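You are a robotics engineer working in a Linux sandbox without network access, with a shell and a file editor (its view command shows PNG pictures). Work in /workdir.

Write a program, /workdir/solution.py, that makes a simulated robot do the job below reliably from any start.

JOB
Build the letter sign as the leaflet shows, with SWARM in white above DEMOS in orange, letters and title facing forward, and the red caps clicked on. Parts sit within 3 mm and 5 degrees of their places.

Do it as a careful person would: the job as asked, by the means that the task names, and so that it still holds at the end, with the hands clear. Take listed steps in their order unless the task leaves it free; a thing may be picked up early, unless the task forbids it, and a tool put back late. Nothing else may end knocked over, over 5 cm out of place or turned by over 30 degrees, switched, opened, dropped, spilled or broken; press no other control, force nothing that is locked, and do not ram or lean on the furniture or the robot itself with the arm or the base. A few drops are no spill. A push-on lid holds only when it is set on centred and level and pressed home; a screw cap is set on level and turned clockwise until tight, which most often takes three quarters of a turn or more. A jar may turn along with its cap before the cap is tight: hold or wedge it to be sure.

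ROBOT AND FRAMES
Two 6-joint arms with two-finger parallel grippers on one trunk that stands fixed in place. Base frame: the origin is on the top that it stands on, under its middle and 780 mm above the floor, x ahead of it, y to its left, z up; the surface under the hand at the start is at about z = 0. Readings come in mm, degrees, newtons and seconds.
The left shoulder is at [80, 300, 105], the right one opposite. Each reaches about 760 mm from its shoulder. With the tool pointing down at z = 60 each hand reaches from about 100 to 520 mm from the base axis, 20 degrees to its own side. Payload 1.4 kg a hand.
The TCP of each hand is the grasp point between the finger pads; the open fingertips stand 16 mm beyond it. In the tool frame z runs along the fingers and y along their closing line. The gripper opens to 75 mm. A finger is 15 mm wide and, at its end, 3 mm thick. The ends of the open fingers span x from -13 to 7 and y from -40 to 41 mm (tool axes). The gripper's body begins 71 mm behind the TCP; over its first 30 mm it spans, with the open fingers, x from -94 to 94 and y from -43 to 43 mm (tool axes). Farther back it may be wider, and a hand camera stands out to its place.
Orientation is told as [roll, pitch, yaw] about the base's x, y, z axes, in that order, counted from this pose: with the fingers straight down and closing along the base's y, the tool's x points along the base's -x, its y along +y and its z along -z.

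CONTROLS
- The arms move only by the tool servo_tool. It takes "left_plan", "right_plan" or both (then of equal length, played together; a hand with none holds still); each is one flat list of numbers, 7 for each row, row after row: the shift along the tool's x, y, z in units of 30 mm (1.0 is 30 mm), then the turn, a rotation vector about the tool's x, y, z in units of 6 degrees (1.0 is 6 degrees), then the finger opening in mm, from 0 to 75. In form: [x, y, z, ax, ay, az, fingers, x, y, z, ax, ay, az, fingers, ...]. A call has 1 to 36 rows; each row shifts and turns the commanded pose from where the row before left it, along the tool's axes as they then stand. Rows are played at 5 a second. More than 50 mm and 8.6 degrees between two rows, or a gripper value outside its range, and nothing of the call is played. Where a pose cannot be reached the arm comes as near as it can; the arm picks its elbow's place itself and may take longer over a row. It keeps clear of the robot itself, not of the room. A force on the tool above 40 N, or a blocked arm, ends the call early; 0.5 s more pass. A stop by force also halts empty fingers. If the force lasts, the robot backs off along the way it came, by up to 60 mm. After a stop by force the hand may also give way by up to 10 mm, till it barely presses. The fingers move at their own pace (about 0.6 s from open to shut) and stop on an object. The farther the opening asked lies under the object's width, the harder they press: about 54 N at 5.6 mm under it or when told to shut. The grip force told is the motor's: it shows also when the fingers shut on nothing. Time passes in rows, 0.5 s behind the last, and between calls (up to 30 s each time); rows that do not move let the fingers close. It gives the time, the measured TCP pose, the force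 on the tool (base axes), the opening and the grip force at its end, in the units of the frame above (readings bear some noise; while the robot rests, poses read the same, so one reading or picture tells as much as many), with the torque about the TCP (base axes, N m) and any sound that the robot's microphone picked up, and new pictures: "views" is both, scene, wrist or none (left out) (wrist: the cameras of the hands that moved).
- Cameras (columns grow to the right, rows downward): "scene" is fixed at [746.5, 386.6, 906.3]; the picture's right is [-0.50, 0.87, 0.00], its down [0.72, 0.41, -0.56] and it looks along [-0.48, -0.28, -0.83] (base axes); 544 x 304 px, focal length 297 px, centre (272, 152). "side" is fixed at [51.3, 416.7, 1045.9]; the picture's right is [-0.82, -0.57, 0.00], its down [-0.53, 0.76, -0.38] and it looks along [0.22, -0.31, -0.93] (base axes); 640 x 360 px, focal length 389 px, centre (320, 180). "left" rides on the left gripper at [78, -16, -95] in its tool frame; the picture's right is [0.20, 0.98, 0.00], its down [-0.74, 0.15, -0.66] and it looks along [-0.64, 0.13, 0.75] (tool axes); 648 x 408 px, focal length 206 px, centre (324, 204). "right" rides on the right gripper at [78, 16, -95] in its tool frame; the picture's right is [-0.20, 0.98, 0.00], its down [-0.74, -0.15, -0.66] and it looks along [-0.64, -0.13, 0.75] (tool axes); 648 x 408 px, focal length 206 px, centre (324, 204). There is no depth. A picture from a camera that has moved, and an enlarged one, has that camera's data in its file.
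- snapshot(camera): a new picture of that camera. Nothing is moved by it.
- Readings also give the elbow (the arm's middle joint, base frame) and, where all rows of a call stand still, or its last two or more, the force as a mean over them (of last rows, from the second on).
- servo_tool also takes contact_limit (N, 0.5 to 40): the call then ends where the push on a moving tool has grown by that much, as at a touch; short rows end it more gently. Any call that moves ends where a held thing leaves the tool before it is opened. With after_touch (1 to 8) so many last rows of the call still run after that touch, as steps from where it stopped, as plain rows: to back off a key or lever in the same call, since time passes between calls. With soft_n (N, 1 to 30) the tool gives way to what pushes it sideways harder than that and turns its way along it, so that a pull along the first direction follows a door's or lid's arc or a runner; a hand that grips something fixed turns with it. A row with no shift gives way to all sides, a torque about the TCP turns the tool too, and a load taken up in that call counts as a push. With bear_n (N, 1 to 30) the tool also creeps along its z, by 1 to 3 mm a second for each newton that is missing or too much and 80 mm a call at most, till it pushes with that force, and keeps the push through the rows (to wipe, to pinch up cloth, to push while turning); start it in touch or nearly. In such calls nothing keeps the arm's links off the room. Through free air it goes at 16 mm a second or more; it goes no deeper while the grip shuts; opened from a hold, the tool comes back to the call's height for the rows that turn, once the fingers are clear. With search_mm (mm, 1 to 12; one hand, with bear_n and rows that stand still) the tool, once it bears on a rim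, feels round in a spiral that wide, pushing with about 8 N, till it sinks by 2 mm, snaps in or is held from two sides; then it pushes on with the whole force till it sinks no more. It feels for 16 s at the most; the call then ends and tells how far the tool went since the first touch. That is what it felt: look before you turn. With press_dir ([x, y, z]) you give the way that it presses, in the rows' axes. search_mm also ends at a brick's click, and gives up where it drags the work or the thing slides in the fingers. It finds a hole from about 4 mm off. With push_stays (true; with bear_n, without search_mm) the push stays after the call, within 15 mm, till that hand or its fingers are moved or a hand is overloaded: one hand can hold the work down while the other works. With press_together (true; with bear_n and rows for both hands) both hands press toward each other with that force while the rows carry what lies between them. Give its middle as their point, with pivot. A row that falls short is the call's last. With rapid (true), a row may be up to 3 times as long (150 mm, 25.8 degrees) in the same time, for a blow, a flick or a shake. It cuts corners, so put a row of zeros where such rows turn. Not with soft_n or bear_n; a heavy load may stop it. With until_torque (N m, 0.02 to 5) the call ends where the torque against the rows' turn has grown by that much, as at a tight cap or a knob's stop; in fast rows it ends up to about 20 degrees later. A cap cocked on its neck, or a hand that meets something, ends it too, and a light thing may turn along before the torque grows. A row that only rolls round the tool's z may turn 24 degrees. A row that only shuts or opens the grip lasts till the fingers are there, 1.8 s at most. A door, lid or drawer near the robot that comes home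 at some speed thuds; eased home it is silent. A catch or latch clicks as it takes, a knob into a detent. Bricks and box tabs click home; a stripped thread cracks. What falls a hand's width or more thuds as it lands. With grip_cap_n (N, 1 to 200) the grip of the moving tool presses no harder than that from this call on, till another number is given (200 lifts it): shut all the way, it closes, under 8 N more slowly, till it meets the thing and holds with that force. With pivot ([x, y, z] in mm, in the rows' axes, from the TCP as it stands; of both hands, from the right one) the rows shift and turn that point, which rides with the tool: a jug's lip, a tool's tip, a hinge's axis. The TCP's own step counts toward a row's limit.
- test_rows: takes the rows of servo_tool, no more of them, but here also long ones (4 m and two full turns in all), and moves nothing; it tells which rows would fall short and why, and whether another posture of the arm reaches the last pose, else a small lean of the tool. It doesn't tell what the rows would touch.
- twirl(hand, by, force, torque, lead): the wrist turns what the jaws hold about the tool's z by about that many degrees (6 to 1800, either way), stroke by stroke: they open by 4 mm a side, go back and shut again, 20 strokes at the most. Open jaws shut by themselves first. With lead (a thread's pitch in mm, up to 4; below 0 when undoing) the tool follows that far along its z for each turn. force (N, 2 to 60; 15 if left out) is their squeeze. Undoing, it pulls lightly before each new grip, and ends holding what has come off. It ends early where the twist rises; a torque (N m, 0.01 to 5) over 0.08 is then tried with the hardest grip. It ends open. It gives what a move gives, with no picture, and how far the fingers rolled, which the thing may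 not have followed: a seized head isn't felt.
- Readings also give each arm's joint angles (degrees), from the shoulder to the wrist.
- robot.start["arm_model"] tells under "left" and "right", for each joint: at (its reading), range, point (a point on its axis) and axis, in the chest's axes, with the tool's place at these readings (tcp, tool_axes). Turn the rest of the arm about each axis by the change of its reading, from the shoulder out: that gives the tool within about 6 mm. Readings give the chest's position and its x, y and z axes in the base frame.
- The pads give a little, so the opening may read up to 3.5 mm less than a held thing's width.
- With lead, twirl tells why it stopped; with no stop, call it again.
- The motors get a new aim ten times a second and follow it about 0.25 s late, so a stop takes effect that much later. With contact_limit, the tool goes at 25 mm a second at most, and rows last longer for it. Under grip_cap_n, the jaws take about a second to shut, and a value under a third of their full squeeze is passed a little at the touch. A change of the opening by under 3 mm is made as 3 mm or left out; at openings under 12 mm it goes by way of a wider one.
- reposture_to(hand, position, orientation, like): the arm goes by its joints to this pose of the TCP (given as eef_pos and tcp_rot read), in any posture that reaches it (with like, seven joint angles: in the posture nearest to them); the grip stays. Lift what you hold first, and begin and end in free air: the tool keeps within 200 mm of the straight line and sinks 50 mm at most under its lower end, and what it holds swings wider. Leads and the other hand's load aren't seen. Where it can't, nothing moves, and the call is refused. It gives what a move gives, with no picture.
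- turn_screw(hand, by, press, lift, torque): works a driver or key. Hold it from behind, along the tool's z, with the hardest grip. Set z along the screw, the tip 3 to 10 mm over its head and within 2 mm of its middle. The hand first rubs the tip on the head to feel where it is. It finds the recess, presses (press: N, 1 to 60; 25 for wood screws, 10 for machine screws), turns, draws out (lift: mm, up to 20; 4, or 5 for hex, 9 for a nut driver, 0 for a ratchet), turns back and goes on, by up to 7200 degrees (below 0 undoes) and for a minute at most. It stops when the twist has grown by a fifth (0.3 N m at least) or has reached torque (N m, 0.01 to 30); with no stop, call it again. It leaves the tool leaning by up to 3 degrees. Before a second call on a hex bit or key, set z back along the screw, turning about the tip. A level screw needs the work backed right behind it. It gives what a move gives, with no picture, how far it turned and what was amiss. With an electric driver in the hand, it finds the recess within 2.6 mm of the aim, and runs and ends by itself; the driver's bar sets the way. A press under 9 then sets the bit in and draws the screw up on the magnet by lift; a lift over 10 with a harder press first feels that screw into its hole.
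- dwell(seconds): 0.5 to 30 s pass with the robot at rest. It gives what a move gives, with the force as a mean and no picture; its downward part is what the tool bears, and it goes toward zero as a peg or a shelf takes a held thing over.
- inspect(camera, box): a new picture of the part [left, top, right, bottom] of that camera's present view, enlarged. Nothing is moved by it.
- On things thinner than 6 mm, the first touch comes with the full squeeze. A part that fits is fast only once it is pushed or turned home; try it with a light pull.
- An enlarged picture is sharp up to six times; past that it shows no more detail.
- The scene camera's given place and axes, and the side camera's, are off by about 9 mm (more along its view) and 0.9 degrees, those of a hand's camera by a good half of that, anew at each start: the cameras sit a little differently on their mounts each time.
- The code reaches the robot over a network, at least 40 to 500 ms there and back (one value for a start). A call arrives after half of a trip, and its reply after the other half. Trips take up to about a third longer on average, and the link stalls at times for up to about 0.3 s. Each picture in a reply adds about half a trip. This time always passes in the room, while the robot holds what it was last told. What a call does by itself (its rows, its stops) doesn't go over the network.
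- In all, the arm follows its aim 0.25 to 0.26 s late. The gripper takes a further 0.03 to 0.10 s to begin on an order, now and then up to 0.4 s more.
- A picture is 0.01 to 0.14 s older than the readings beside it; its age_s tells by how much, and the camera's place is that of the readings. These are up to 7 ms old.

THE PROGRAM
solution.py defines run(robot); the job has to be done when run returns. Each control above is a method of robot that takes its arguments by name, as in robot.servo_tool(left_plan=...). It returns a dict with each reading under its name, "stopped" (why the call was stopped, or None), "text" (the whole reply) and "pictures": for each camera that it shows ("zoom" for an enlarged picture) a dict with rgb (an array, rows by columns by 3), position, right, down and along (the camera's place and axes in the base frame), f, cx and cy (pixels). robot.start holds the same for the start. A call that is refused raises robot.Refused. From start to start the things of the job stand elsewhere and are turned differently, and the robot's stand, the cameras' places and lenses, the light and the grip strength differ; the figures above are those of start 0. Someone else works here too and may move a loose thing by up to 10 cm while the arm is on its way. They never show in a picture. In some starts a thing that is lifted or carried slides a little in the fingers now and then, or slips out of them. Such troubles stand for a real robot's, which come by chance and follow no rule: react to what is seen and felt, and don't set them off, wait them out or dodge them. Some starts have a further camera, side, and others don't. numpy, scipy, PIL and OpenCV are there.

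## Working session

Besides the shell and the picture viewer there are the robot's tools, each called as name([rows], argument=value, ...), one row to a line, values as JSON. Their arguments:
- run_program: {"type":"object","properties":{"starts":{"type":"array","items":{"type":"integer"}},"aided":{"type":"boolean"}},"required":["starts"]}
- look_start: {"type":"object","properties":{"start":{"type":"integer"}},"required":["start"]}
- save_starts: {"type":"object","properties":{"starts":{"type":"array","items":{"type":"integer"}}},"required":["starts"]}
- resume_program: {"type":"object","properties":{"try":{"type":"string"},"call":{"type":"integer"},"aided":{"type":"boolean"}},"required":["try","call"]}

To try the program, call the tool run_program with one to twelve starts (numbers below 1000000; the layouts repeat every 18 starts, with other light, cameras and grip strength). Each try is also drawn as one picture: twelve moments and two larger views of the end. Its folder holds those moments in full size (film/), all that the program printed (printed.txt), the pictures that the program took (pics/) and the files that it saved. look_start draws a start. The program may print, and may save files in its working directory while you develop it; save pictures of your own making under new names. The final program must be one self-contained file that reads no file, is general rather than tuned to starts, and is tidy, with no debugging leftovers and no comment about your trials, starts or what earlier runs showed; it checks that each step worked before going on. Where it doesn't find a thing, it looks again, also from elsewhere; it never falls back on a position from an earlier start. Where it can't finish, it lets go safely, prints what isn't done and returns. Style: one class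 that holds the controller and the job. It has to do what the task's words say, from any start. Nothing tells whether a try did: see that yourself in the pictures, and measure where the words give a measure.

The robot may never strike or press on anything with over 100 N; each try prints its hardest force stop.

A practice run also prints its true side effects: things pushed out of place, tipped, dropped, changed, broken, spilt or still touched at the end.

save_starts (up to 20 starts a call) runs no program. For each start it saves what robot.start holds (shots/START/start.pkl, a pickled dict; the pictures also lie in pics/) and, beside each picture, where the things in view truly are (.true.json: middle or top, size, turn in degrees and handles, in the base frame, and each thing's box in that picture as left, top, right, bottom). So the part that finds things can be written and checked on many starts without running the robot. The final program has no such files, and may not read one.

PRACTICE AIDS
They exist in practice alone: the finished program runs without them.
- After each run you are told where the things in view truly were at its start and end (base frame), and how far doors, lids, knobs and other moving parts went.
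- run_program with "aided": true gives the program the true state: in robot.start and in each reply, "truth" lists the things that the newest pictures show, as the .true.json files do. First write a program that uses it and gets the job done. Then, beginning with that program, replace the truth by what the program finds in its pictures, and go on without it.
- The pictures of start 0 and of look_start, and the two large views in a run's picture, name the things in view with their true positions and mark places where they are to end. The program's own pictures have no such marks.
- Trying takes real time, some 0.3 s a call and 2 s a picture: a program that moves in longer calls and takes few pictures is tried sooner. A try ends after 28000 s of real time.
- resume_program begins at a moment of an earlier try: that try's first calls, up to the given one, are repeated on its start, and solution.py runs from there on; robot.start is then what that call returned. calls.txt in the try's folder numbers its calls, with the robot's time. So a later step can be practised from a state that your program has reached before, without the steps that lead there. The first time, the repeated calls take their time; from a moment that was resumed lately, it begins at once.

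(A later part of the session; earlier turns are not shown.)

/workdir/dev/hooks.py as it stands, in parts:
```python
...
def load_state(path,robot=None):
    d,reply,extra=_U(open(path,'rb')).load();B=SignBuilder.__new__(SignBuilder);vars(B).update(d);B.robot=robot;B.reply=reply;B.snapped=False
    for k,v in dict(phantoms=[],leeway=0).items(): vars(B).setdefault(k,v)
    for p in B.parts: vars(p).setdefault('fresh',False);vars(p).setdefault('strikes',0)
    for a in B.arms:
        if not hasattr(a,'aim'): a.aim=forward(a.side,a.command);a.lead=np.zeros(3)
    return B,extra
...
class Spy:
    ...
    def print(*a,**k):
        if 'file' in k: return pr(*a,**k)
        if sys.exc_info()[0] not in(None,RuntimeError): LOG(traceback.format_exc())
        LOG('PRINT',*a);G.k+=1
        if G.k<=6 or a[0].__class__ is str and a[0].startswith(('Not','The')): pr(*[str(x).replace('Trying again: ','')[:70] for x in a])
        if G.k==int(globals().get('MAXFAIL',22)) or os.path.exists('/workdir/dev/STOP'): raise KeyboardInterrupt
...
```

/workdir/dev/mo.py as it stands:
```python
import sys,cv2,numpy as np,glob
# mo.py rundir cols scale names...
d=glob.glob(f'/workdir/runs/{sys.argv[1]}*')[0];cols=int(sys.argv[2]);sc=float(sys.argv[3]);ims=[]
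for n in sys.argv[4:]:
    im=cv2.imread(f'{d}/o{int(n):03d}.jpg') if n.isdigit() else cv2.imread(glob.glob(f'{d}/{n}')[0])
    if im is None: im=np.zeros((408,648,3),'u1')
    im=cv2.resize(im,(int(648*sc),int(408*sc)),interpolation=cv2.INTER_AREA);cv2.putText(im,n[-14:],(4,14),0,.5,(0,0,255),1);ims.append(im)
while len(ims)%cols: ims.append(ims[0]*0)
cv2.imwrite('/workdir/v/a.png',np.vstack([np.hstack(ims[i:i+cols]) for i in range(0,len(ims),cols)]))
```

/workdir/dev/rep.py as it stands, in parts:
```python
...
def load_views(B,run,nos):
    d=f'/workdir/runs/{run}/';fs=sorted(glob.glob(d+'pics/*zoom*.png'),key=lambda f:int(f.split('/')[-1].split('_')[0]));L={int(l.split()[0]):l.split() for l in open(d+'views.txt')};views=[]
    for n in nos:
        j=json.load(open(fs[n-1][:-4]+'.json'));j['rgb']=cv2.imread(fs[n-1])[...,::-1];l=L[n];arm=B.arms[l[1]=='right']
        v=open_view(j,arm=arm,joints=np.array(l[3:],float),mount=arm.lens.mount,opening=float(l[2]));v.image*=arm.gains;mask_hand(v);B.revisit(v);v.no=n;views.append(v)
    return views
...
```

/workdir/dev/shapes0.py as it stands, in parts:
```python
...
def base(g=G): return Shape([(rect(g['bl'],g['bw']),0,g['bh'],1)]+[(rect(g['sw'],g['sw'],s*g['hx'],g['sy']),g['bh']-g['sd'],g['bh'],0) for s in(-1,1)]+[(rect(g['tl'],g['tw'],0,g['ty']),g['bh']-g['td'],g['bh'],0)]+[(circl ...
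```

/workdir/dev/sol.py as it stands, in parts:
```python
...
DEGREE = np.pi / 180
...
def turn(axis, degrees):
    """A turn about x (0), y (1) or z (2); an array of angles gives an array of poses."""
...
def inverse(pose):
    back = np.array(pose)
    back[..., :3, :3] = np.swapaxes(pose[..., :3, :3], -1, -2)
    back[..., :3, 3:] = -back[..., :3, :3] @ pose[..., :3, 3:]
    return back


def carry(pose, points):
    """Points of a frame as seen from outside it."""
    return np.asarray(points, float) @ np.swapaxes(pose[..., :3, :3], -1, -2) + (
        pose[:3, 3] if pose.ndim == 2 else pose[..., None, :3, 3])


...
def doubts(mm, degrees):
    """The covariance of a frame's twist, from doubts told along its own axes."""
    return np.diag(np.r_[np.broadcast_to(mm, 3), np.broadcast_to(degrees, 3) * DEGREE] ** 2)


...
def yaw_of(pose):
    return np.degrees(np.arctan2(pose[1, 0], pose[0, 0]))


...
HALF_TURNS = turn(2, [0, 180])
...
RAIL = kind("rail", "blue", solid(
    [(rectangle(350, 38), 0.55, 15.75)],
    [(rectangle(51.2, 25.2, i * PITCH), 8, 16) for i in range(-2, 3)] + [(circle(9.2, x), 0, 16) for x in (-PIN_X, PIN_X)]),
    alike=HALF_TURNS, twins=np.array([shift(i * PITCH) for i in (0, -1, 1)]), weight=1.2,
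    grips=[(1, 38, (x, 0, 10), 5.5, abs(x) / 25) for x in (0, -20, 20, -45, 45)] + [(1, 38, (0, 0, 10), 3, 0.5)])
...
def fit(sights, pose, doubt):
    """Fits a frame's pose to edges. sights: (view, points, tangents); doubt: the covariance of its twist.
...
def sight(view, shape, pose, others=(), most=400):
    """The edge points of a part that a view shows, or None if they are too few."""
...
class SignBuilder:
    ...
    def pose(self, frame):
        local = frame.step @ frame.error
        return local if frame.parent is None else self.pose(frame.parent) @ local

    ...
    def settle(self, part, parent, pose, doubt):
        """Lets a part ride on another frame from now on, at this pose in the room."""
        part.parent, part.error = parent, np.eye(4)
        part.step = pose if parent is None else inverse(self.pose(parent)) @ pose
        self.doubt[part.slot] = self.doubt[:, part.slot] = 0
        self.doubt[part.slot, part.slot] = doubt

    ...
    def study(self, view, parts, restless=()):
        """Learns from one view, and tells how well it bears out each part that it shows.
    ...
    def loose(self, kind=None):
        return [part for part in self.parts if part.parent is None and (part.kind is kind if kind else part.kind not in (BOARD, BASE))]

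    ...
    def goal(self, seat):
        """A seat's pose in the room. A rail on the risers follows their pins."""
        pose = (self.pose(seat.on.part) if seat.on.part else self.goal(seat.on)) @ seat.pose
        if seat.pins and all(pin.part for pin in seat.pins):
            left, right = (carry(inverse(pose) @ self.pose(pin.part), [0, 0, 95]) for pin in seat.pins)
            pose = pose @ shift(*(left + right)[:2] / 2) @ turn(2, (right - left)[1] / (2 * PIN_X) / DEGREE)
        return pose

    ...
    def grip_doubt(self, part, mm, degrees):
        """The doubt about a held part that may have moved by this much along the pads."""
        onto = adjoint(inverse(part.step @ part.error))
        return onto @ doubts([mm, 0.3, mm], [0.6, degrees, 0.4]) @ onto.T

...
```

View /workdir/v/a.png

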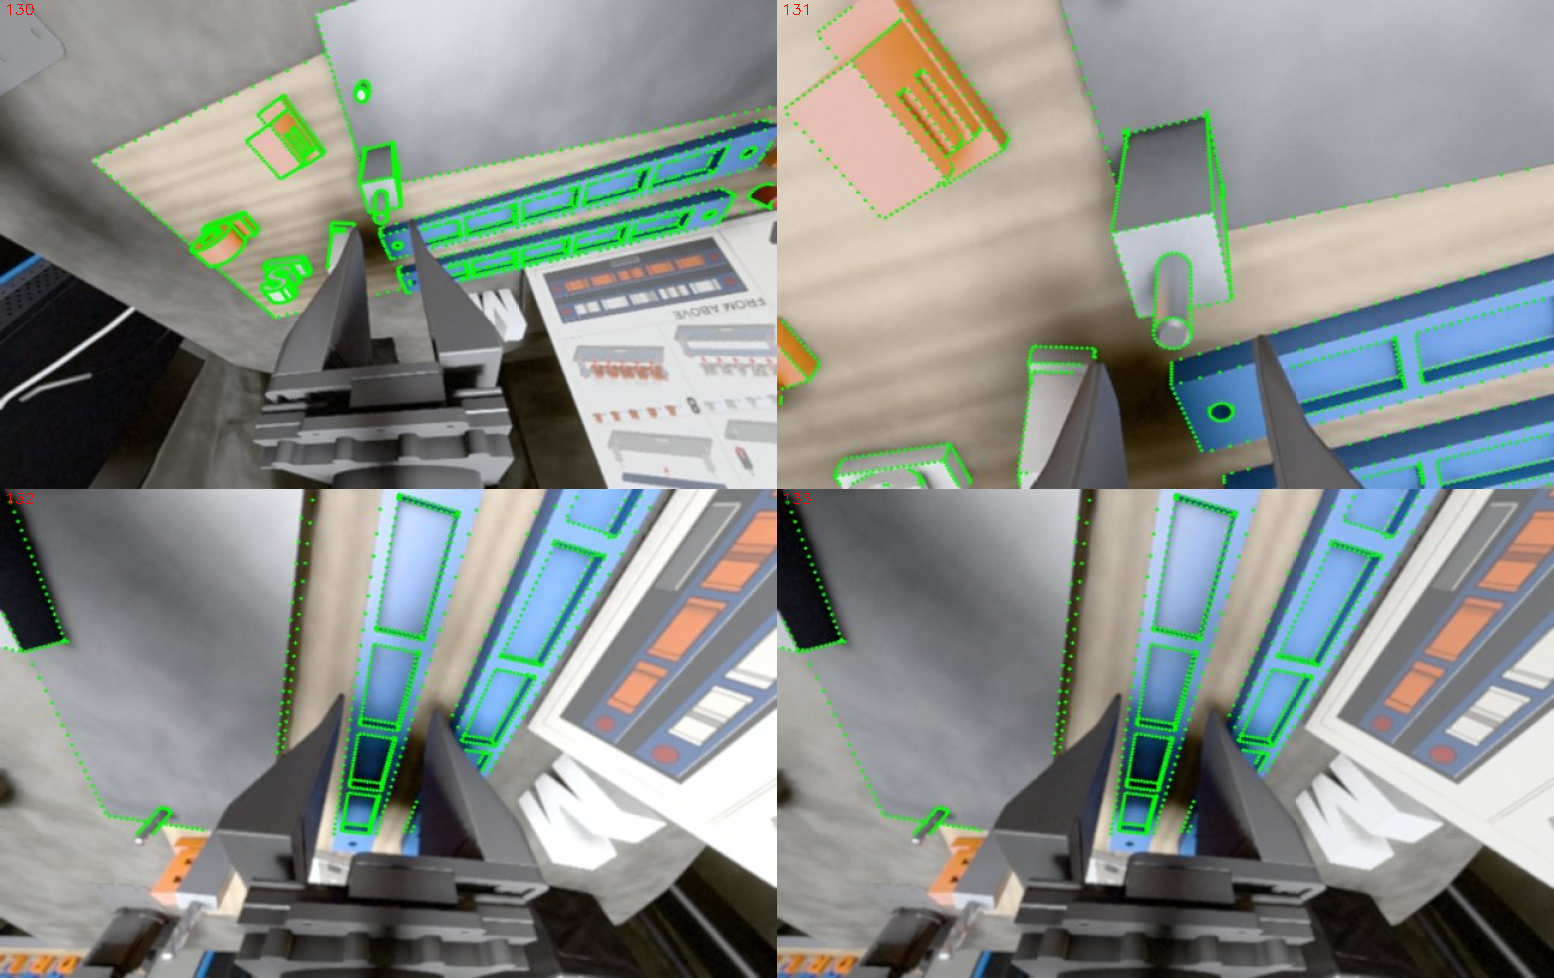

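```bash
cd /workdir/dev; cat > u12.py <<'E'
from rep import *
for nos in ((135,138,140,142,147,154),(156,161,163),(292,297)):
  B,_=load_state('/workdir/runs/027_start23/state4.pkl')
  rails=B.loose(RAIL);held=rails[0] if nos[0]<200 else rails[1]
  B.parts.remove(held)
  if nos[0]>200: B.parts.remove(rails[0])
  for no in nos:
    v=load_views(B,'027_start23',[no])[0]
    G=B.goal(B.seats[4]);tool=B.pose(v.arm.tool)
    res=[]
    for al in HALF_TURNS[:1]:
      for dz in (-8,-4,0,4):
       for pitch in (-3,0,3):
        T=G.copy();T[:3,3]=tool[:3,3]+[0,0,-23+dz];T=T@turn(1,pitch)
        s=sight(v,RAIL.shape,T,[])
        f=fit([s],T,doubts(2,1.5));f=fit([sight(v,RAIL.shape,f.pose,[])],f.pose,doubts(2,1.5));res.append((f.support[0].mean(),f.pose))
    res.sort(key=lambda r:-r[0])
    T=res[0][1];rel=inverse(tool)@T
    held.step=T;held.error=np.eye(4);held.parent=None
    others=[p for p in B.parts]
    B.parts.append(held);B.study(v,others);B.parts.remove(held)
    T=B.pose(v.arm.tool)@rel
    print(no,[round(r[0],2) for r in res[:4]],'in tool',rel[:3,3].round(1),'ends vs seat',carry(inverse(G)@T,[[-161,0,0],[161,0,0]]).round(1).tolist(),'roll',(np.arcsin((inverse(G)@T)[2,1])/DEGREE).round(1))
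E
python3 u12.py
```

```text
135 [np.float64(0.56), np.float64(0.56), np.float64(0.56), np.float64(0.56)] in tool [-1.  -0.1 21.5] ends vs seat [[-163.6, 0.5, 43.3], [158.4, -1.9, 42.5]] roll 1.2
138 [np.float64(0.56), np.float64(0.56), np.float64(0.56), np.float64(0.56)] in tool [-1.  -0.1 21.5] ends vs seat [[-155.9, 0.5, 30.7], [166.0, -4.4, 28.0]] roll 0.7
140 [np.float64(0.56), np.float64(0.56), np.float64(0.56), np.float64(0.56)] in tool [-1.  -0.1 21.6] ends vs seat [[-156.5, 3.1, 31.1], [165.5, -2.5, 28.1]] roll 0.7
142 [np.float64(0.58), np.float64(0.58), np.float64(0.57), np.float64(0.57)] in tool [-1.  -0.2 21.5] ends vs seat [[-158.4, 0.0, 39.3], [163.5, -5.8, 32.3]] roll 0.1
147 [np.float64(0.58), np.float64(0.58), np.float64(0.58), np.float64(0.58)] in tool [-1.  -0.2 21.5] ends vs seat [[-155.4, 3.3, 29.6], [166.6, -2.2, 27.9]] roll -0.0
154 [np.float64(0.55), np.float64(0.54), np.float64(0.54), np.float64(0.54)] in tool [-1.  -0.2 21.5] ends vs seat [[-154.5, 4.5, 28.4], [167.4, -2.1, 28.7]] roll -0.8
156 [np.float64(0.65), np.float64(0.65), np.float64(0.65), np.float64(0.65)] in tool [-1.1  0.2 21.4] ends vs seat [[-155.6, 4.0, 35.2], [166.4, 0.4, 32.1]] roll -0.3
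161 [np.float64(0.64), np.float64(0.64), np.float64(0.64), np.float64(0.64)] in tool [-1.2  0.2 21.4] ends vs seat [[-156.8, 4.5, 28.6], [165.2, 1.7, 28.3]] roll -0.6
163 [np.float64(0.65), np.float64(0.64), np.float64(0.64), np.float64(0.64)] in tool [-1.2  0.2 21.4] ends vs seat [[-160.0, 3.7, 37.4], [161.9, 0.6, 30.7]] roll -1.4
292 [np.float64(0.55), np.float64(0.55), np.float64(0.55), np.float64(0.55)] in tool [ 1.   0.3 23.7] ends vs seat [[-157.8, 2.0, 45.2], [164.2, 2.8, 45.1]] roll -0.2
297 [np.float64(0.56), np.float64(0.56), np.float64(0.53), np.float64(0.45)] in tool [ 1.5 -0.1 23. ] ends vs seat [[-160.7, 1.9, 31.3], [161.3, 0.7, 29.9]] roll -1.5
```

```bash
cd /workdir/dev; cat > u13.py <<'E'
from rep import *
def go(label,slack0,slack1):
  print(label)
  B,_=load_state('/workdir/runs/027_start23/state4.pkl');arm=B.arms[0]
  rail=B.loose(RAIL)[0];base=B.seats[0].part;title=B.seats[1].part;G0=B.goal(B.seats[4])
  for v in load_views(B,'027_start23',[132,133]): B.study(v,B.parts)
  v=load_views(B,'027_start23',[135])[0];tool=B.pose(arm.tool);T=G0.copy();T[:3,3]=tool[:3,3]+[0,0,-21]
  for _ in range(3): T=fit([sight(v,RAIL.shape,T,[])],T,doubts(2,1.5)).pose
  B.settle(rail,arm.tool,T,0);B.doubt[rail.slot,rail.slot]=B.grip_doubt(rail,.8,1.2);arm.holds=rail
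  for no in range(134,155):
    v=load_views(B,'027_start23',[no])[0]
    first=no in (134,141,148)
    if first: B.doubt[base.slot,base.slot]+=slack0
    r=B.study(v,[p for p in B.parts if not(first and p is rail)],[(base,np.eye(4),slack1)]*(first or no-1 in (134,141,148)))
    G=B.goal(B.seats[4])
    if no in (134,135,136,138,140,147,154): print(no,'goal',(G-G0)[:3,3].round(1),'base tilt',B.pose(base)[:2,2].round(3),'yaw %.2f'%(yaw_of(G)-yaw_of(G0)),'title',B.pose(title)[:2,2].round(3),'ends',carry(inverse(G)@B.pose(rail),[[-161,0,0],[161,0,0]]).round(1).tolist())
go('now',doubts([0.6, 0.6, 0.3], [0.1, 0.1, 0.15]),doubts([3, 3, 1], [0.5, 0.3, 1]))
go('planar',doubts([0.6, 0.6, 0.01], [0.001, 0.001, 0.15]),doubts([3, 3, .01], [0.001, 0.001, 1]))
E
python3 u13.py
```

```text
now
134 goal [-2.6 -1.1 -1.5] base tilt [ 0.01 -0.01] yaw -0.76 title [ 0.01 -0.01] ends [[-165.3, 0.6, 44.5], [156.7, 2.4, 46.7]]
135 goal [-2.6 -1.3 -1.9] base tilt [ 0.01 -0.01] yaw -0.83 title [ 0.01 -0.02] ends [[-165.8, 0.3, 44.3], [156.1, 2.4, 48.3]]
136 goal [-2.4 -1.2 -1.9] base tilt [ 0.01 -0.02] yaw -0.79 title [ 0.02 -0.02] ends [[-159.8, 0.7, 35.1], [162.2, -1.5, 37.4]]
138 goal [-2.1 -1.2 -1.9] base tilt [ 0.01 -0.02] yaw -0.75 title [ 0.02 -0.02] ends [[-158.1, -0.0, 31.3], [163.9, -0.9, 34.6]]
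140 goal [-2.  -1.3 -2.2] base tilt [ 0.02 -0.02] yaw -0.76 title [ 0.03 -0.03] ends [[-158.9, 2.2, 31.5], [163.1, 0.7, 35.9]]
147 goal [-1.2 -1.5 -2.5] base tilt [ 0.03 -0.03] yaw -0.79 title [ 0.04 -0.03] ends [[-157.7, 1.5, 30.0], [164.2, -0.2, 37.7]]
154 goal [-1.1 -1.6 -3. ] base tilt [ 0.04 -0.03] yaw -0.82 title [ 0.06 -0.03] ends [[-157.3, 2.4, 29.2], [164.5, -0.6, 39.5]]
planar
134 goal [-0.4 -0.1  0.4] base tilt [ 0.01 -0.  ] yaw 0.01 title [ 0.01 -0.  ] ends [[-163.7, 0.7, 43.2], [158.3, -1.8, 42.5]]
135 goal [-0.3 -0.2  0.4] base tilt [ 0.01 -0.  ] yaw -0.00 title [ 0.01 -0.01] ends [[-163.8, 0.7, 43.1], [158.2, -1.8, 42.5]]
136 goal [-0.3 -0.1  0.5] base tilt [ 0.01 -0.  ] yaw 0.01 title [ 0.01 -0.  ] ends [[-157.8, 1.2, 34.3], [164.1, -5.2, 31.1]]
138 goal [-0.3  0.1  0.5] base tilt [ 0.01 -0.  ] yaw 0.04 title [ 0.01 -0.01] ends [[-156.0, 0.9, 30.7], [165.9, -4.4, 27.7]]
140 goal [-0.3  0.1  0.6] base tilt [ 0.01 -0.  ] yaw 0.06 title [ 0.02 -0.01] ends [[-156.5, 3.3, 30.9], [165.4, -2.6, 28.2]]
147 goal [-0.2  0.2  0.8] base tilt [ 0.01 -0.  ] yaw 0.09 title [ 0.02 -0.01] ends [[-155.0, 3.6, 29.2], [166.9, -2.6, 28.7]]
154 goal [-0.2  0.2  0.9] base tilt [ 0.01 -0.  ] yaw 0.09 title [ 0.03 -0.01] ends [[-154.4, 4.9, 27.8], [167.5, -2.6, 29.4]]
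```

```bash
cd /workdir; grep -v "see#\|glide\|miss\|height\|REJOIN" runs/027_start47/log.txt | sed -n '/SEAT 1/,$p' | cut -c1-170 | head -70; echo ------; grep -n -B14 -A12 "STOPPED" runs/027_start31/log.txt | cut -c1-200 | head -70
```

```text
[116 158s] SEAT 1 title cpu 35
[116 158s] PRINT Trying again: no grasp on the title leads to its seat
[117 180s]  travel right [-11 -27  37 -37   7 -70] [ 310 -277  140] err [-0.1 -0.  -0.3  0.3 -0.2  0.1]
[120 184s]  travel right [ 20 -31  39 -18 -18 -58] [ 211 -258  116] err [-0.3 -0.4 -0.4  0.   0.1  0.5]
[122 184s] IDENT title@[ 146 -257    7] yaw92 tilt90 -> title@[ 146 -257    7] yaw92 tilt90 [80, 82] title 114/0.57 title 35/0.64 title 34/0.64
[122 184s] PRINT Trying again: no grasp on the title leads to its seat
[123 202s]  travel right [ 20 -31  39 -18 -18 -58] [ 210 -259  114] err [-0.1  0.3 -0.1  0.1 -0.2  0.1]
[126 205s]  travel right [-11 -27  37 -37   7 -70] [ 309 -277  136] err [-0.1  0.3  0.2  0.  -0.   0.3]
[128 205s] IDENT title@[ 146 -257    7] yaw92 tilt90 -> title@[ 146 -257    7] yaw92 tilt90 [84, 86] title 110/0.56 title 36/0.65 title 10/0.47
[128 205s] GRASP title oE@[ 202 -222   33] yaw-88 tilt0 right cost 5.0 w21.8 lean 0 at [ 0.  0. 44.]
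[129 241s]  travel right [ 41 -20  39 -19   0  48] [ 202 -224   90] err [-0.5  0.  -0.   0.4  0.1  0.5]
[136 248s]  fingers 0 -> 21.3 51.0
[137 249s] PLACE stage [110.  80.   0.] tilt 0 lean 0
[138 256s]  travel right [ 87  33 -14 -20   0  30] [109  81  57] err [ 0.2  0.4 -0.8  0.5  0.1 -0.2]
[145 263s]  fingers 31.8 -> 31.2 0.1
[146 264s] GRASP title wS@[ 284 -237   33] yaw-135 tilt0 right cost 6.1 w21.8 lean 6 at [ 0. -0. 44.]
[147 298s]  travel right [ 18  -6  28 -27   3  24] [ 281 -241   90] err [-0.  -0.2  0.1 -0.2 -0.2  0. ]
[152 303s]  fingers 0 -> 21.3 50.9
[153 304s] PLACE stage [ 110. -130.    0.] tilt 0 lean 6
[154 311s]  travel right [ 67 -19  45 -31  -4 -55] [ 111 -130   55] err [-0.2  0.3 -0.1  0.1 -0.  -0.1]
[161 317s]  fingers 31.8 -> 31.5 0.1
[162 319s] GRASP title title@[ 145 -256    7] yaw91 tilt90 right cost 37.2 w58.0 lean 36 at [ -0. -12.   2.]
[163 336s]  travel right [ 10  15  36 -16   5 -10] [ 174 -255   42] err [ 0.1 -0.1 -0.  -0.  -0.2 -0.3]
[167 338s] PRINT Trying again: the title is not where it was
[169 342s]  travel right [ 13  11  19 -13  21 -12] [ 244 -185   91] err [ 0.4 -0.3  0.7  0.  -0.2 -0.5]
[172 345s]  travel right [ -8  -3  19 -13  -3  30] [ 267 -355  121] err [ 0.3  0.7 -0.4 -0.2 -0.  -0.5]
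[174 345s] IDENT title@[ 152 -256    7] yaw90 tilt90 -> DROPPED [100, 102] title -10/0.35 title -11/0.35 title -211/0.24
[174 345s] SEARCH title [ 166.72 -255.71    7.01]
[175 349s]  travel right [-26 -33  16 -12  10  79] [ 243 -394  235] err [ 0.2  0.1 -0.6 -0.   0.1 -0.3]
[177 351s]  travel right [ -9 -17  13 -20  15  81] [ 336 -339  206] err [-0.4 -0.1  0.3  0.2  0.3  0.2]
[179 356s]  travel right [ 42 -37  18 -13  -4 -59] [ 178 -158  236] err [-0.4 -0.2 -0.2 -0.2  0.4  0.7]
[181 359s]  travel right [  9 -20  18 -24   5 -77] [ 314 -196  204] err [-0.   0.2  0.1  0.1  0.1 -0. ]
[183 363s]  travel right [ 17 -27  41 -31 -15 -55] [ 251 -245   97] err [-0.2 -0.5 -0.1  0.2  0.1  0.4]
[186 365s]  travel right [ 36 -27  43 -35  -3 -60] [ 215 -151   97] err [-0.1 -0.3  0.   0.2  0.2  0.1]
[188 365s] IDENT title@[ 135 -315    7] yaw-87 tilt90 -> title@[ 134 -314    7] yaw93 tilt90 [108, 110] title 292/0.56 title 51/0.64 title 43/0.60
[188 365s] PRINT Trying again: no grasp on the title leads to its seat
[189 383s]  travel right [ 36 -27  43 -35  -3 -60] [ 214 -151   94] err [ 0.2  0.2  0.2  0.  -0.   0. ]
[192 387s]  travel right [ -7 -10  30 -17 -24 -82] [ 262 -346   97] err [ 0.2 -0.3  0.2  0.2 -0.  -0.1]
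[194 387s] IDENT title@[ 135 -315    7] yaw93 tilt90 -> title@[ 134 -315    7] yaw93 tilt90 [112, 114] title 281/0.52 title 42/0.60 title 41/0.59
[194 387s] PRINT Trying again: no grasp on the title leads to its seat
[195 406s]  travel right [ -7 -10  30 -17 -24 -82] [ 264 -347   96] err [-0.   0.1 -0.   0.1 -0.1 -0. ]
[198 410s]  travel right [ 36 -27  43 -35  -3 -60] [ 216 -151   97] err [-0.1 -0.3 -0.1  0.1  0.   0.1]
[200 410s] IDENT title@[ 134 -315    7] yaw93 tilt90 -> title@[ 133 -315    7] yaw93 tilt90 [116, 118] title 307/0.60 title 39/0.58 title 29/0.53
[200 410s] PRINT Trying again: no grasp on the title leads to its seat
[201 428s]  travel right [ 36 -27  43 -35  -3 -60] [ 215 -150   95] err [-0.   0.3  0.  -0.1  0.1  0.2]
[204 432s]  travel right [ -7 -10  30 -17 -24 -82] [ 264 -345   95] err [ 0.6  0.3  0.1 -0.  -0.1 -0.4]
[206 432s] IDENT title@[ 134 -315    7] yaw93 tilt90 -> title@[ 134 -315    7] yaw93 tilt90 [120, 122] title 280/0.52 title 41/0.59 title 32/0.55
[206 432s] PRINT Trying again: no grasp on the title leads to its seat
[207 450s]  travel right [ -7 -10  30 -17 -24 -82] [ 265 -347   97] err [-0.   0.2 -0.2 -0.  -0.   0.2]
[210 454s]  travel right [ 36 -27  43 -35  -3 -60] [ 215 -151   97] err [-0.2 -0.4  0.   0.1  0.1  0.2]
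[212 454s] IDENT title@[ 134 -315    7] yaw93 tilt90 -> title@[ 133 -314    7] yaw93 tilt90 [124, 126] title 289/0.55 title 34/0.56 title 34/0.56
[212 454s] PRINT Trying again: no grasp on the title leads to its seat
[213 472s]  travel right [ 36 -27  43 -35  -3 -60] [ 215 -152   95] err [-0.4  0.1  0.2  0.   0.2  0.3]
[216 476s]  travel right [ -7 -10  30 -17 -24 -82] [ 264 -346   97] err [ 0.1  0.  -0.2  0.1 -0.   0.2]
[218 476s] IDENT title@[ 134 -315    7] yaw93 tilt90 -> title@[ 133 -314    8] yaw93 tilt87 [128, 130] title 288/0.55 title 39/0.58 title 39/0.58
[218 476s] PRINT Trying again: no grasp on the title leads to its seat
[219 492s]  travel right [ -7 -10  30 -17 -24 -82] [ 265 -347   98] err [-0.1  0.3 -0.5  0.1 -0.1 -0.1]
[222 496s]  travel right [ 36 -27  43 -35  -3 -60] [ 216 -151   96] err [-0.4  0.3 -0.2  0.1  0.2  0.3]
[224 496s] IDENT title@[ 134 -315    8] yaw92 tilt86 -> title@[ 134 -314    8] yaw93 tilt85 [132, 134] title 298/0.56 title 26/0.52 title 19/0.49
[224 496s] PRINT Trying again: no grasp on the title leads to its seat
[225 512s]  travel right [ 36 -27  43 -35  -3 -60] [ 215 -151   96] err [-0.2  0.1 -0.1  0.   0.2  0.1]
[228 516s]  travel right [ -7 -10  30 -17 -24 -82] [ 263 -344   94] err [ 0.5 -0.2  0.6 -0.4  0.  -0.3]
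[230 516s] IDENT title@[ 134 -315    7] yaw93 tilt88 -> title@[ 134 -314    8] yaw93 tilt85 [136, 138] title 297/0.56 title 47/0.62 title 37/0.57
[230 516s] PRINT Trying again: no grasp on the title leads to its seat
[231 534s]  travel right [ -7 -10  30 -17 -24 -82] [ 265 -345   97] err [ 0.5  0.1 -0.2  0.1 -0.1 -0.5]
[234 537s]  travel right [ 36 -27  43 -35  -3 -60] [ 215 -151   99] err [-0.  -0.3 -0.5  0.5 -0.1  0. ]
[236 537s] IDENT title@[ 134 -315    8] yaw92 tilt86 -> title@[ 134 -314    8] yaw93 tilt85 [140, 142] title 298/0.57 title 44/0.61 title 40/0.59
[236 537s] PRINT Trying again: no grasp on the title leads to its seat
[237 554s]  travel right [ 36 -27  43 -35  -3 -60] [ 215 -151   97] err [ 0.   0.3 -0.3  0.4 -0.1  0. ]
[240 558s]  travel right [ -7 -10  30 -17 -24 -82] [ 264 -346   97] err [ 0.2  0.2 -0.3  0.2 -0.  -0.2]
------
775-[700 955s]  see#286 f206 oM 0.46 d [ 0.8 -0.1 -0.  -0.1 -0.4 -0.3] tool [ 0.2  0.2  0.   0.1  0.1 -0. ] rail70 rail57 board79 base74 oE51 wA51 wW59 riser52 cap59 wS43 wR46 oO73 title72
776-[701 955s]  see#287 f536 oM 0.70 d [ 0.2 -0.2  0.1 -0.3 -0.2  0.1] tool [-0.   0.   0.1 -0.   0.  -0. ] rail73 rail63 board88 base73 oE73 wA64 wW67 title77
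777-[701 955s] VERIFY orange M [ 0.6 -0.2  0.1 -0.5 -0.5 -0.1] ok
778-[701 955s] SEAT 18 orange O cpu 93
779-[701 955s] GRASP orange O oO@[ 173 -262   13] yaw-83 tilt88 right cost 22.5 w50.0 lean 20 at [ 0. 15.  3.]
780-[702 970s]  travel left [  8 -22   5 -22   0   0] [311 341 269] err [-0.2 -0.2  0.  -0.   0.6  0.1]
781-[702 970s]  REJOIN [ 0.  -0.3  0.3 -0.5 -0.1 -0.6]
782-[704 974s]  travel right [12  3 22 -7  2 -3] [ 228 -254  113] err [ 0.3  0.1  0.  -0.4  0.1 -0.2]
783-[705 974s]  see#288 f206 oO 0.54 d [-0.1 -0.2  1.1 -0.3  0.5  0.1] tool [ 0.1 -0.2 -0.2 -0.  -0.2  0.1] rail95 rail76 board75 base79 oM59 cap83 title63
784-[706 974s]  see#289 f601 oO 0.58 d [-0.1 -0.   0.6  0.7  0.4  0.3] tool [-0.1 -0.  -0.  -0.   0.1 -0. ] board70 base62
785-[706 974s]  miss 3.64
786-[707 976s]  glide [-5.1 -0.9 -3.7] err [ 0.3 -0.1 -1. ] [-0.  -0.2  0.1] q [-0.1 -0.1  0.2 -0.3 -0.  -0. ] F [0.9, -0.3, 0.7] lead [-0.2 -0.2  0.3]
787-[708 976s]  see#290 f591 oO 0.46 d [-0.2  0.1 -0.2 -0.  -0.   0. ] tool [-0.1 -0.2  0.1 -0.  -0.   0. ] board75 base58
788-[708 976s]  miss 0.56
789:[709 976s]   STOPPED stopped in row 14 (right hand): the force on the tool passed its limit at 43 N (the readings are from after the stop); the commanded pose is now the measured one
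790-[709 980s]  REJOIN [ 1.7  6.6  7.4 -7.8 -3.7 -2. ]
791-[710 981s] PRINT Trying again: stopped in row 14 (right hand): the force on the tool passed its limit at 43 N (the readings are from after the stop); the commanded pose is now the measured one
792-[711 983s]  glide [ 7.8 -1.6 31. ] err [-1.3  1.  -1.2] [ 0.  -0.1 -0.1] q [ 0.4 -0.3  0.5 -0.4  0.  -0.2] F [-1.1, -0.6, -0.6] lead [ 0.2 -0.1  0.2]
793-[711 983s] GRASP orange O oO@[ 172 -263   13] yaw-82 tilt89 right cost 26.7 w50.0 lean 19 at [ 0. 15.  3.]
794-[712 995s]  travel right [12  2 22 -7  2 -3] [ 224 -254  113] err [ 0.2 -0.4  0.5 -0.3  0.1 -0.1]
795-[713 995s]  see#291 f206 oO 0.58 d [-0.2 -0.4  0.1 -0.2 -0.1  0.1] tool [ 0.1 -0.4 -0.5 -0.  -0.1  0.1] rail98 rail76 board69 base76 oM55 cap83 title60
796-[714 995s]  see#292 f605 oO 0.44 d [-0.   0.1 -0.1 -0.1  0.   0.1] tool [-0.1 -0.   0.  -0.  -0.  -0. ] board73 base59
797-[714 995s]  miss 1.37
798:[715 995s]   STOPPED stopped in row 15 (right hand): the force on the tool passed its limit at 44 N (the readings are from after the stop); the commanded pose is now the measured one
799-[715 999s]  REJOIN [ 1.7  6.5  7.7 -8.5 -4.3 -2.4]
800-[716 1000s] PRINT Trying again: stopped in row 15 (right hand): the force on the tool passed its limit at 44 N (the readings are from after the stop); the commanded pose is now the measured one
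801-[717 1002s]  glide [ 8.1 -1.4 30.9] err [-1.2  0.2 -0.2] [-0.1  0.4  0.1] q [ 0.   0.1  0.1  0.2  0.1 -0.1] F [-0.4, 0.0, -0.4] lead [ 0.2 -0.   0. ]
802-[717 1002s] GRASP orange O oO@[ 172 -263   13] yaw-82 tilt89 right cost 30.6 w50.0 lean 19 at [ 0. 15.  3.]
803-[718 1014s]  travel right [12  2 22 -7  2 -3] [ 225 -254  113] err [ 0.3 -0.1  0.3 -0.2  0.1 -0. ]
804-[719 1014s]  see#293 f206 oO 0.56 d [-0.7  0.1  1.1 -0.3  0.1  0.1] tool [-0.6 -0.7 -0.3 -0.  -0.2  0.1] rail97 rail75 board48 base77 oM28 cap79 title57
805-[720 1014s]  see#294 f605 oO 0.54 d [-0.1  0.   0.5  0.8  0.2  0.2] tool [-0.1 -0.  -0.  -0.   0.  -0. ] board72 base58
806-[720 1014s]  miss 1.77
807-[721 1018s]  glide [-30.4  -5.4 -86. ] err [0.6 1.2 2. ] [ 0.2 -1.  -0.2] q [ 0.5 -1.1  0.   0.  -0.1 -0.3] F [-0.1, -0.1, 0.5] lead [ 0.1 -0.3 -0.2]
808-[722 1020s]  glide [-0.6 -1.2 -2. ] err [-1.   0.8 -0.3] [ 0.   0.2 -0.3] q [ 0.3  0.1  0.1  0.   0.1 -0. ] F [-1.3, -0.5, 1.0] lead [ 0.3 -0.4 -0.1]
809-[724 1022s]  fingers 0 -> 49.2 60.0
810-[725 1024s]  glide [ 0.  0. 48.] err [-0.9  0.1 -0.5] [ 0.   0.1 -0. ] q [ 0.1 -0.1  0.2 -0.1  0.  -0.1] F [-0.3, 0.5, -0.9] lead [ 0.4 -0.4 -0.1]
```

```bash
cd /workdir/dev; python3 mo.py 027_start31 2 1.1 288 290 292 294; sed -n 810,830p ../runs/027_start31/log.txt | cut -c1-200; grep -n "^70[7-9]\|^71[0-6]\| 70[7-9] \| 709" ../runs/027_start31/calls.txt | cut -c1-300 | head
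```

```text
[725 1024s]  glide [ 0.  0. 48.] err [-0.9  0.1 -0.5] [ 0.   0.1 -0. ] q [ 0.1 -0.1  0.2 -0.1  0.  -0.1] F [-0.3, 0.5, -0.9] lead [ 0.4 -0.4 -0.1]
[725 1024s] PLACE stage [ 348. -347.   18.] tilt 89 lean 20
[726 1033s]  travel right [  5  18  17 -26 -16  55] [ 346 -349   48] err [ 0.2  0.1  0.1  0.   0.  -0.1]
[727 1033s]  see#295 f206 oO -1.00 d [ 0.  0.  0. -0. -0.  0.] tool [-0.2 -0.2  0.   0.   0.   0.1] rail97 board26 base51
[728 1033s]  see#296 f384 oO 0.58 d [ 0.3  0.7 -0.9  0.7  0.1  0.3] tool [ 0.  0. -0.  0.  0.  0.] board16
[729 1035s]  glide [ -0.   -1.2 -11.8] err [ 2.   0.8 -0.6] [ 0.  -0.2  0. ] q [ 0.1  0.3 -0.4 -0.   0.1 -0.1] F [-0.5, 0.5, 0.1] lead [ 0.1 -0.6  0.1]
[730 1036s]  glide [-2.  -0.8 -5.4] err [ 1.2 -0.3  1.4] [ 0.2  0.2 -0. ] q [ 0.1  0.1 -0.4  0.3 -0.3 -0. ] F [-0.5, -0.6, 1.9] lead [-0.1 -0.6 -0.1]
[733 1039s]  fingers 60.0 -> 60.0 0.0
[734 1041s]  glide [ 5.5  9.4 29. ] err [-1.4 -0.8 -1.5] [ 0.1  0.3 -0.3] q [ 0.  -0.1  0.6 -0.4 -0.3  0.3] F [0.6, 0.4, -0.5] lead [ 0.1 -0.5  0.2]
[734 1041s] GRASP orange O oO@[ 336 -370   19] yaw-30 tilt89 right cost 13.1 w50.0 lean 41 at [ 0. 12. 19.]
[735 1058s]  travel right [-49  14  33 -34  39 -64] [ 328 -383   57] err [-0.1  0.2 -0.   0.1 -0.1  0.5]
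[736 1058s]  see#297 f206 oO 0.55 d [-0.1  0.4  2.2  1.1  0.5 -1. ] tool [-0.2  0.6  0.5 -0.2 -0.1  0. ] rail65 board54 base48 riser61 cap82
[737 1058s]  see#298 f489 oO 0.58 d [ 0.1 -0.1 -0.1  0.7 -0.2  0. ] tool [-0.2  0.2 -0.3 -0.   0.   0. ] board64
[737 1058s]  miss 2.11
[738 1060s]  glide [ 1.5 -0.3 -3.9] err [-0.8  0.6 -0. ] [-0.  -0.   0.2] q [-0.1 -0.2  0.3 -0.1 -0.  -0.1] F [-0.2, 1.3, 0.7] lead [ 0.4 -0.6  0.3]
[739 1060s]  see#299 f481 oO 0.57 d [ 0.4 -0.1  0.1  0.3 -0.1 -0. ] tool [ 0.  -0.1 -0.2  0.  -0.  -0. ] board96
[739 1060s]  miss 1.43
[740 1062s]  glide [ 11.2  17.3 -23.1] err [ 0.  -0.3  0.3] [ 0.  -0.  -0.2] q [-0.   0.  -0.1  0.2 -0.1  0.2] F [1.4, -0.4, 1.2] lead [ 0.3 -0.5  0.3]
[742 1065s]  fingers 0 -> 49.0 59.9
[743 1066s]  glide [ 0.  0. 16.] err [ 0.4 -0.3  0.5] [0.1 0.1 0.2] q [ 0.   0.1 -0.3  0.3  0.  -0. ] F [-0.4, 0.4, -1.5] lead [ 0.3 -0.4  0.2]
[743 1066s] PLACE stage [ 335. -370.    9.] tilt 12 lean 36
707:707 976.0 s servo_tool
708:708 976.2 s inspect
709:709 980.0 s servo_tool
710:710 980.9 s reposture_to
711:711 982.6 s servo_tool
712:712 994.8 s servo_tool
713:713 995.0 s inspect
714:714 995.4 s inspect
715:715 999.3 s servo_tool
716:716 1000.2 s reposture_to
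```

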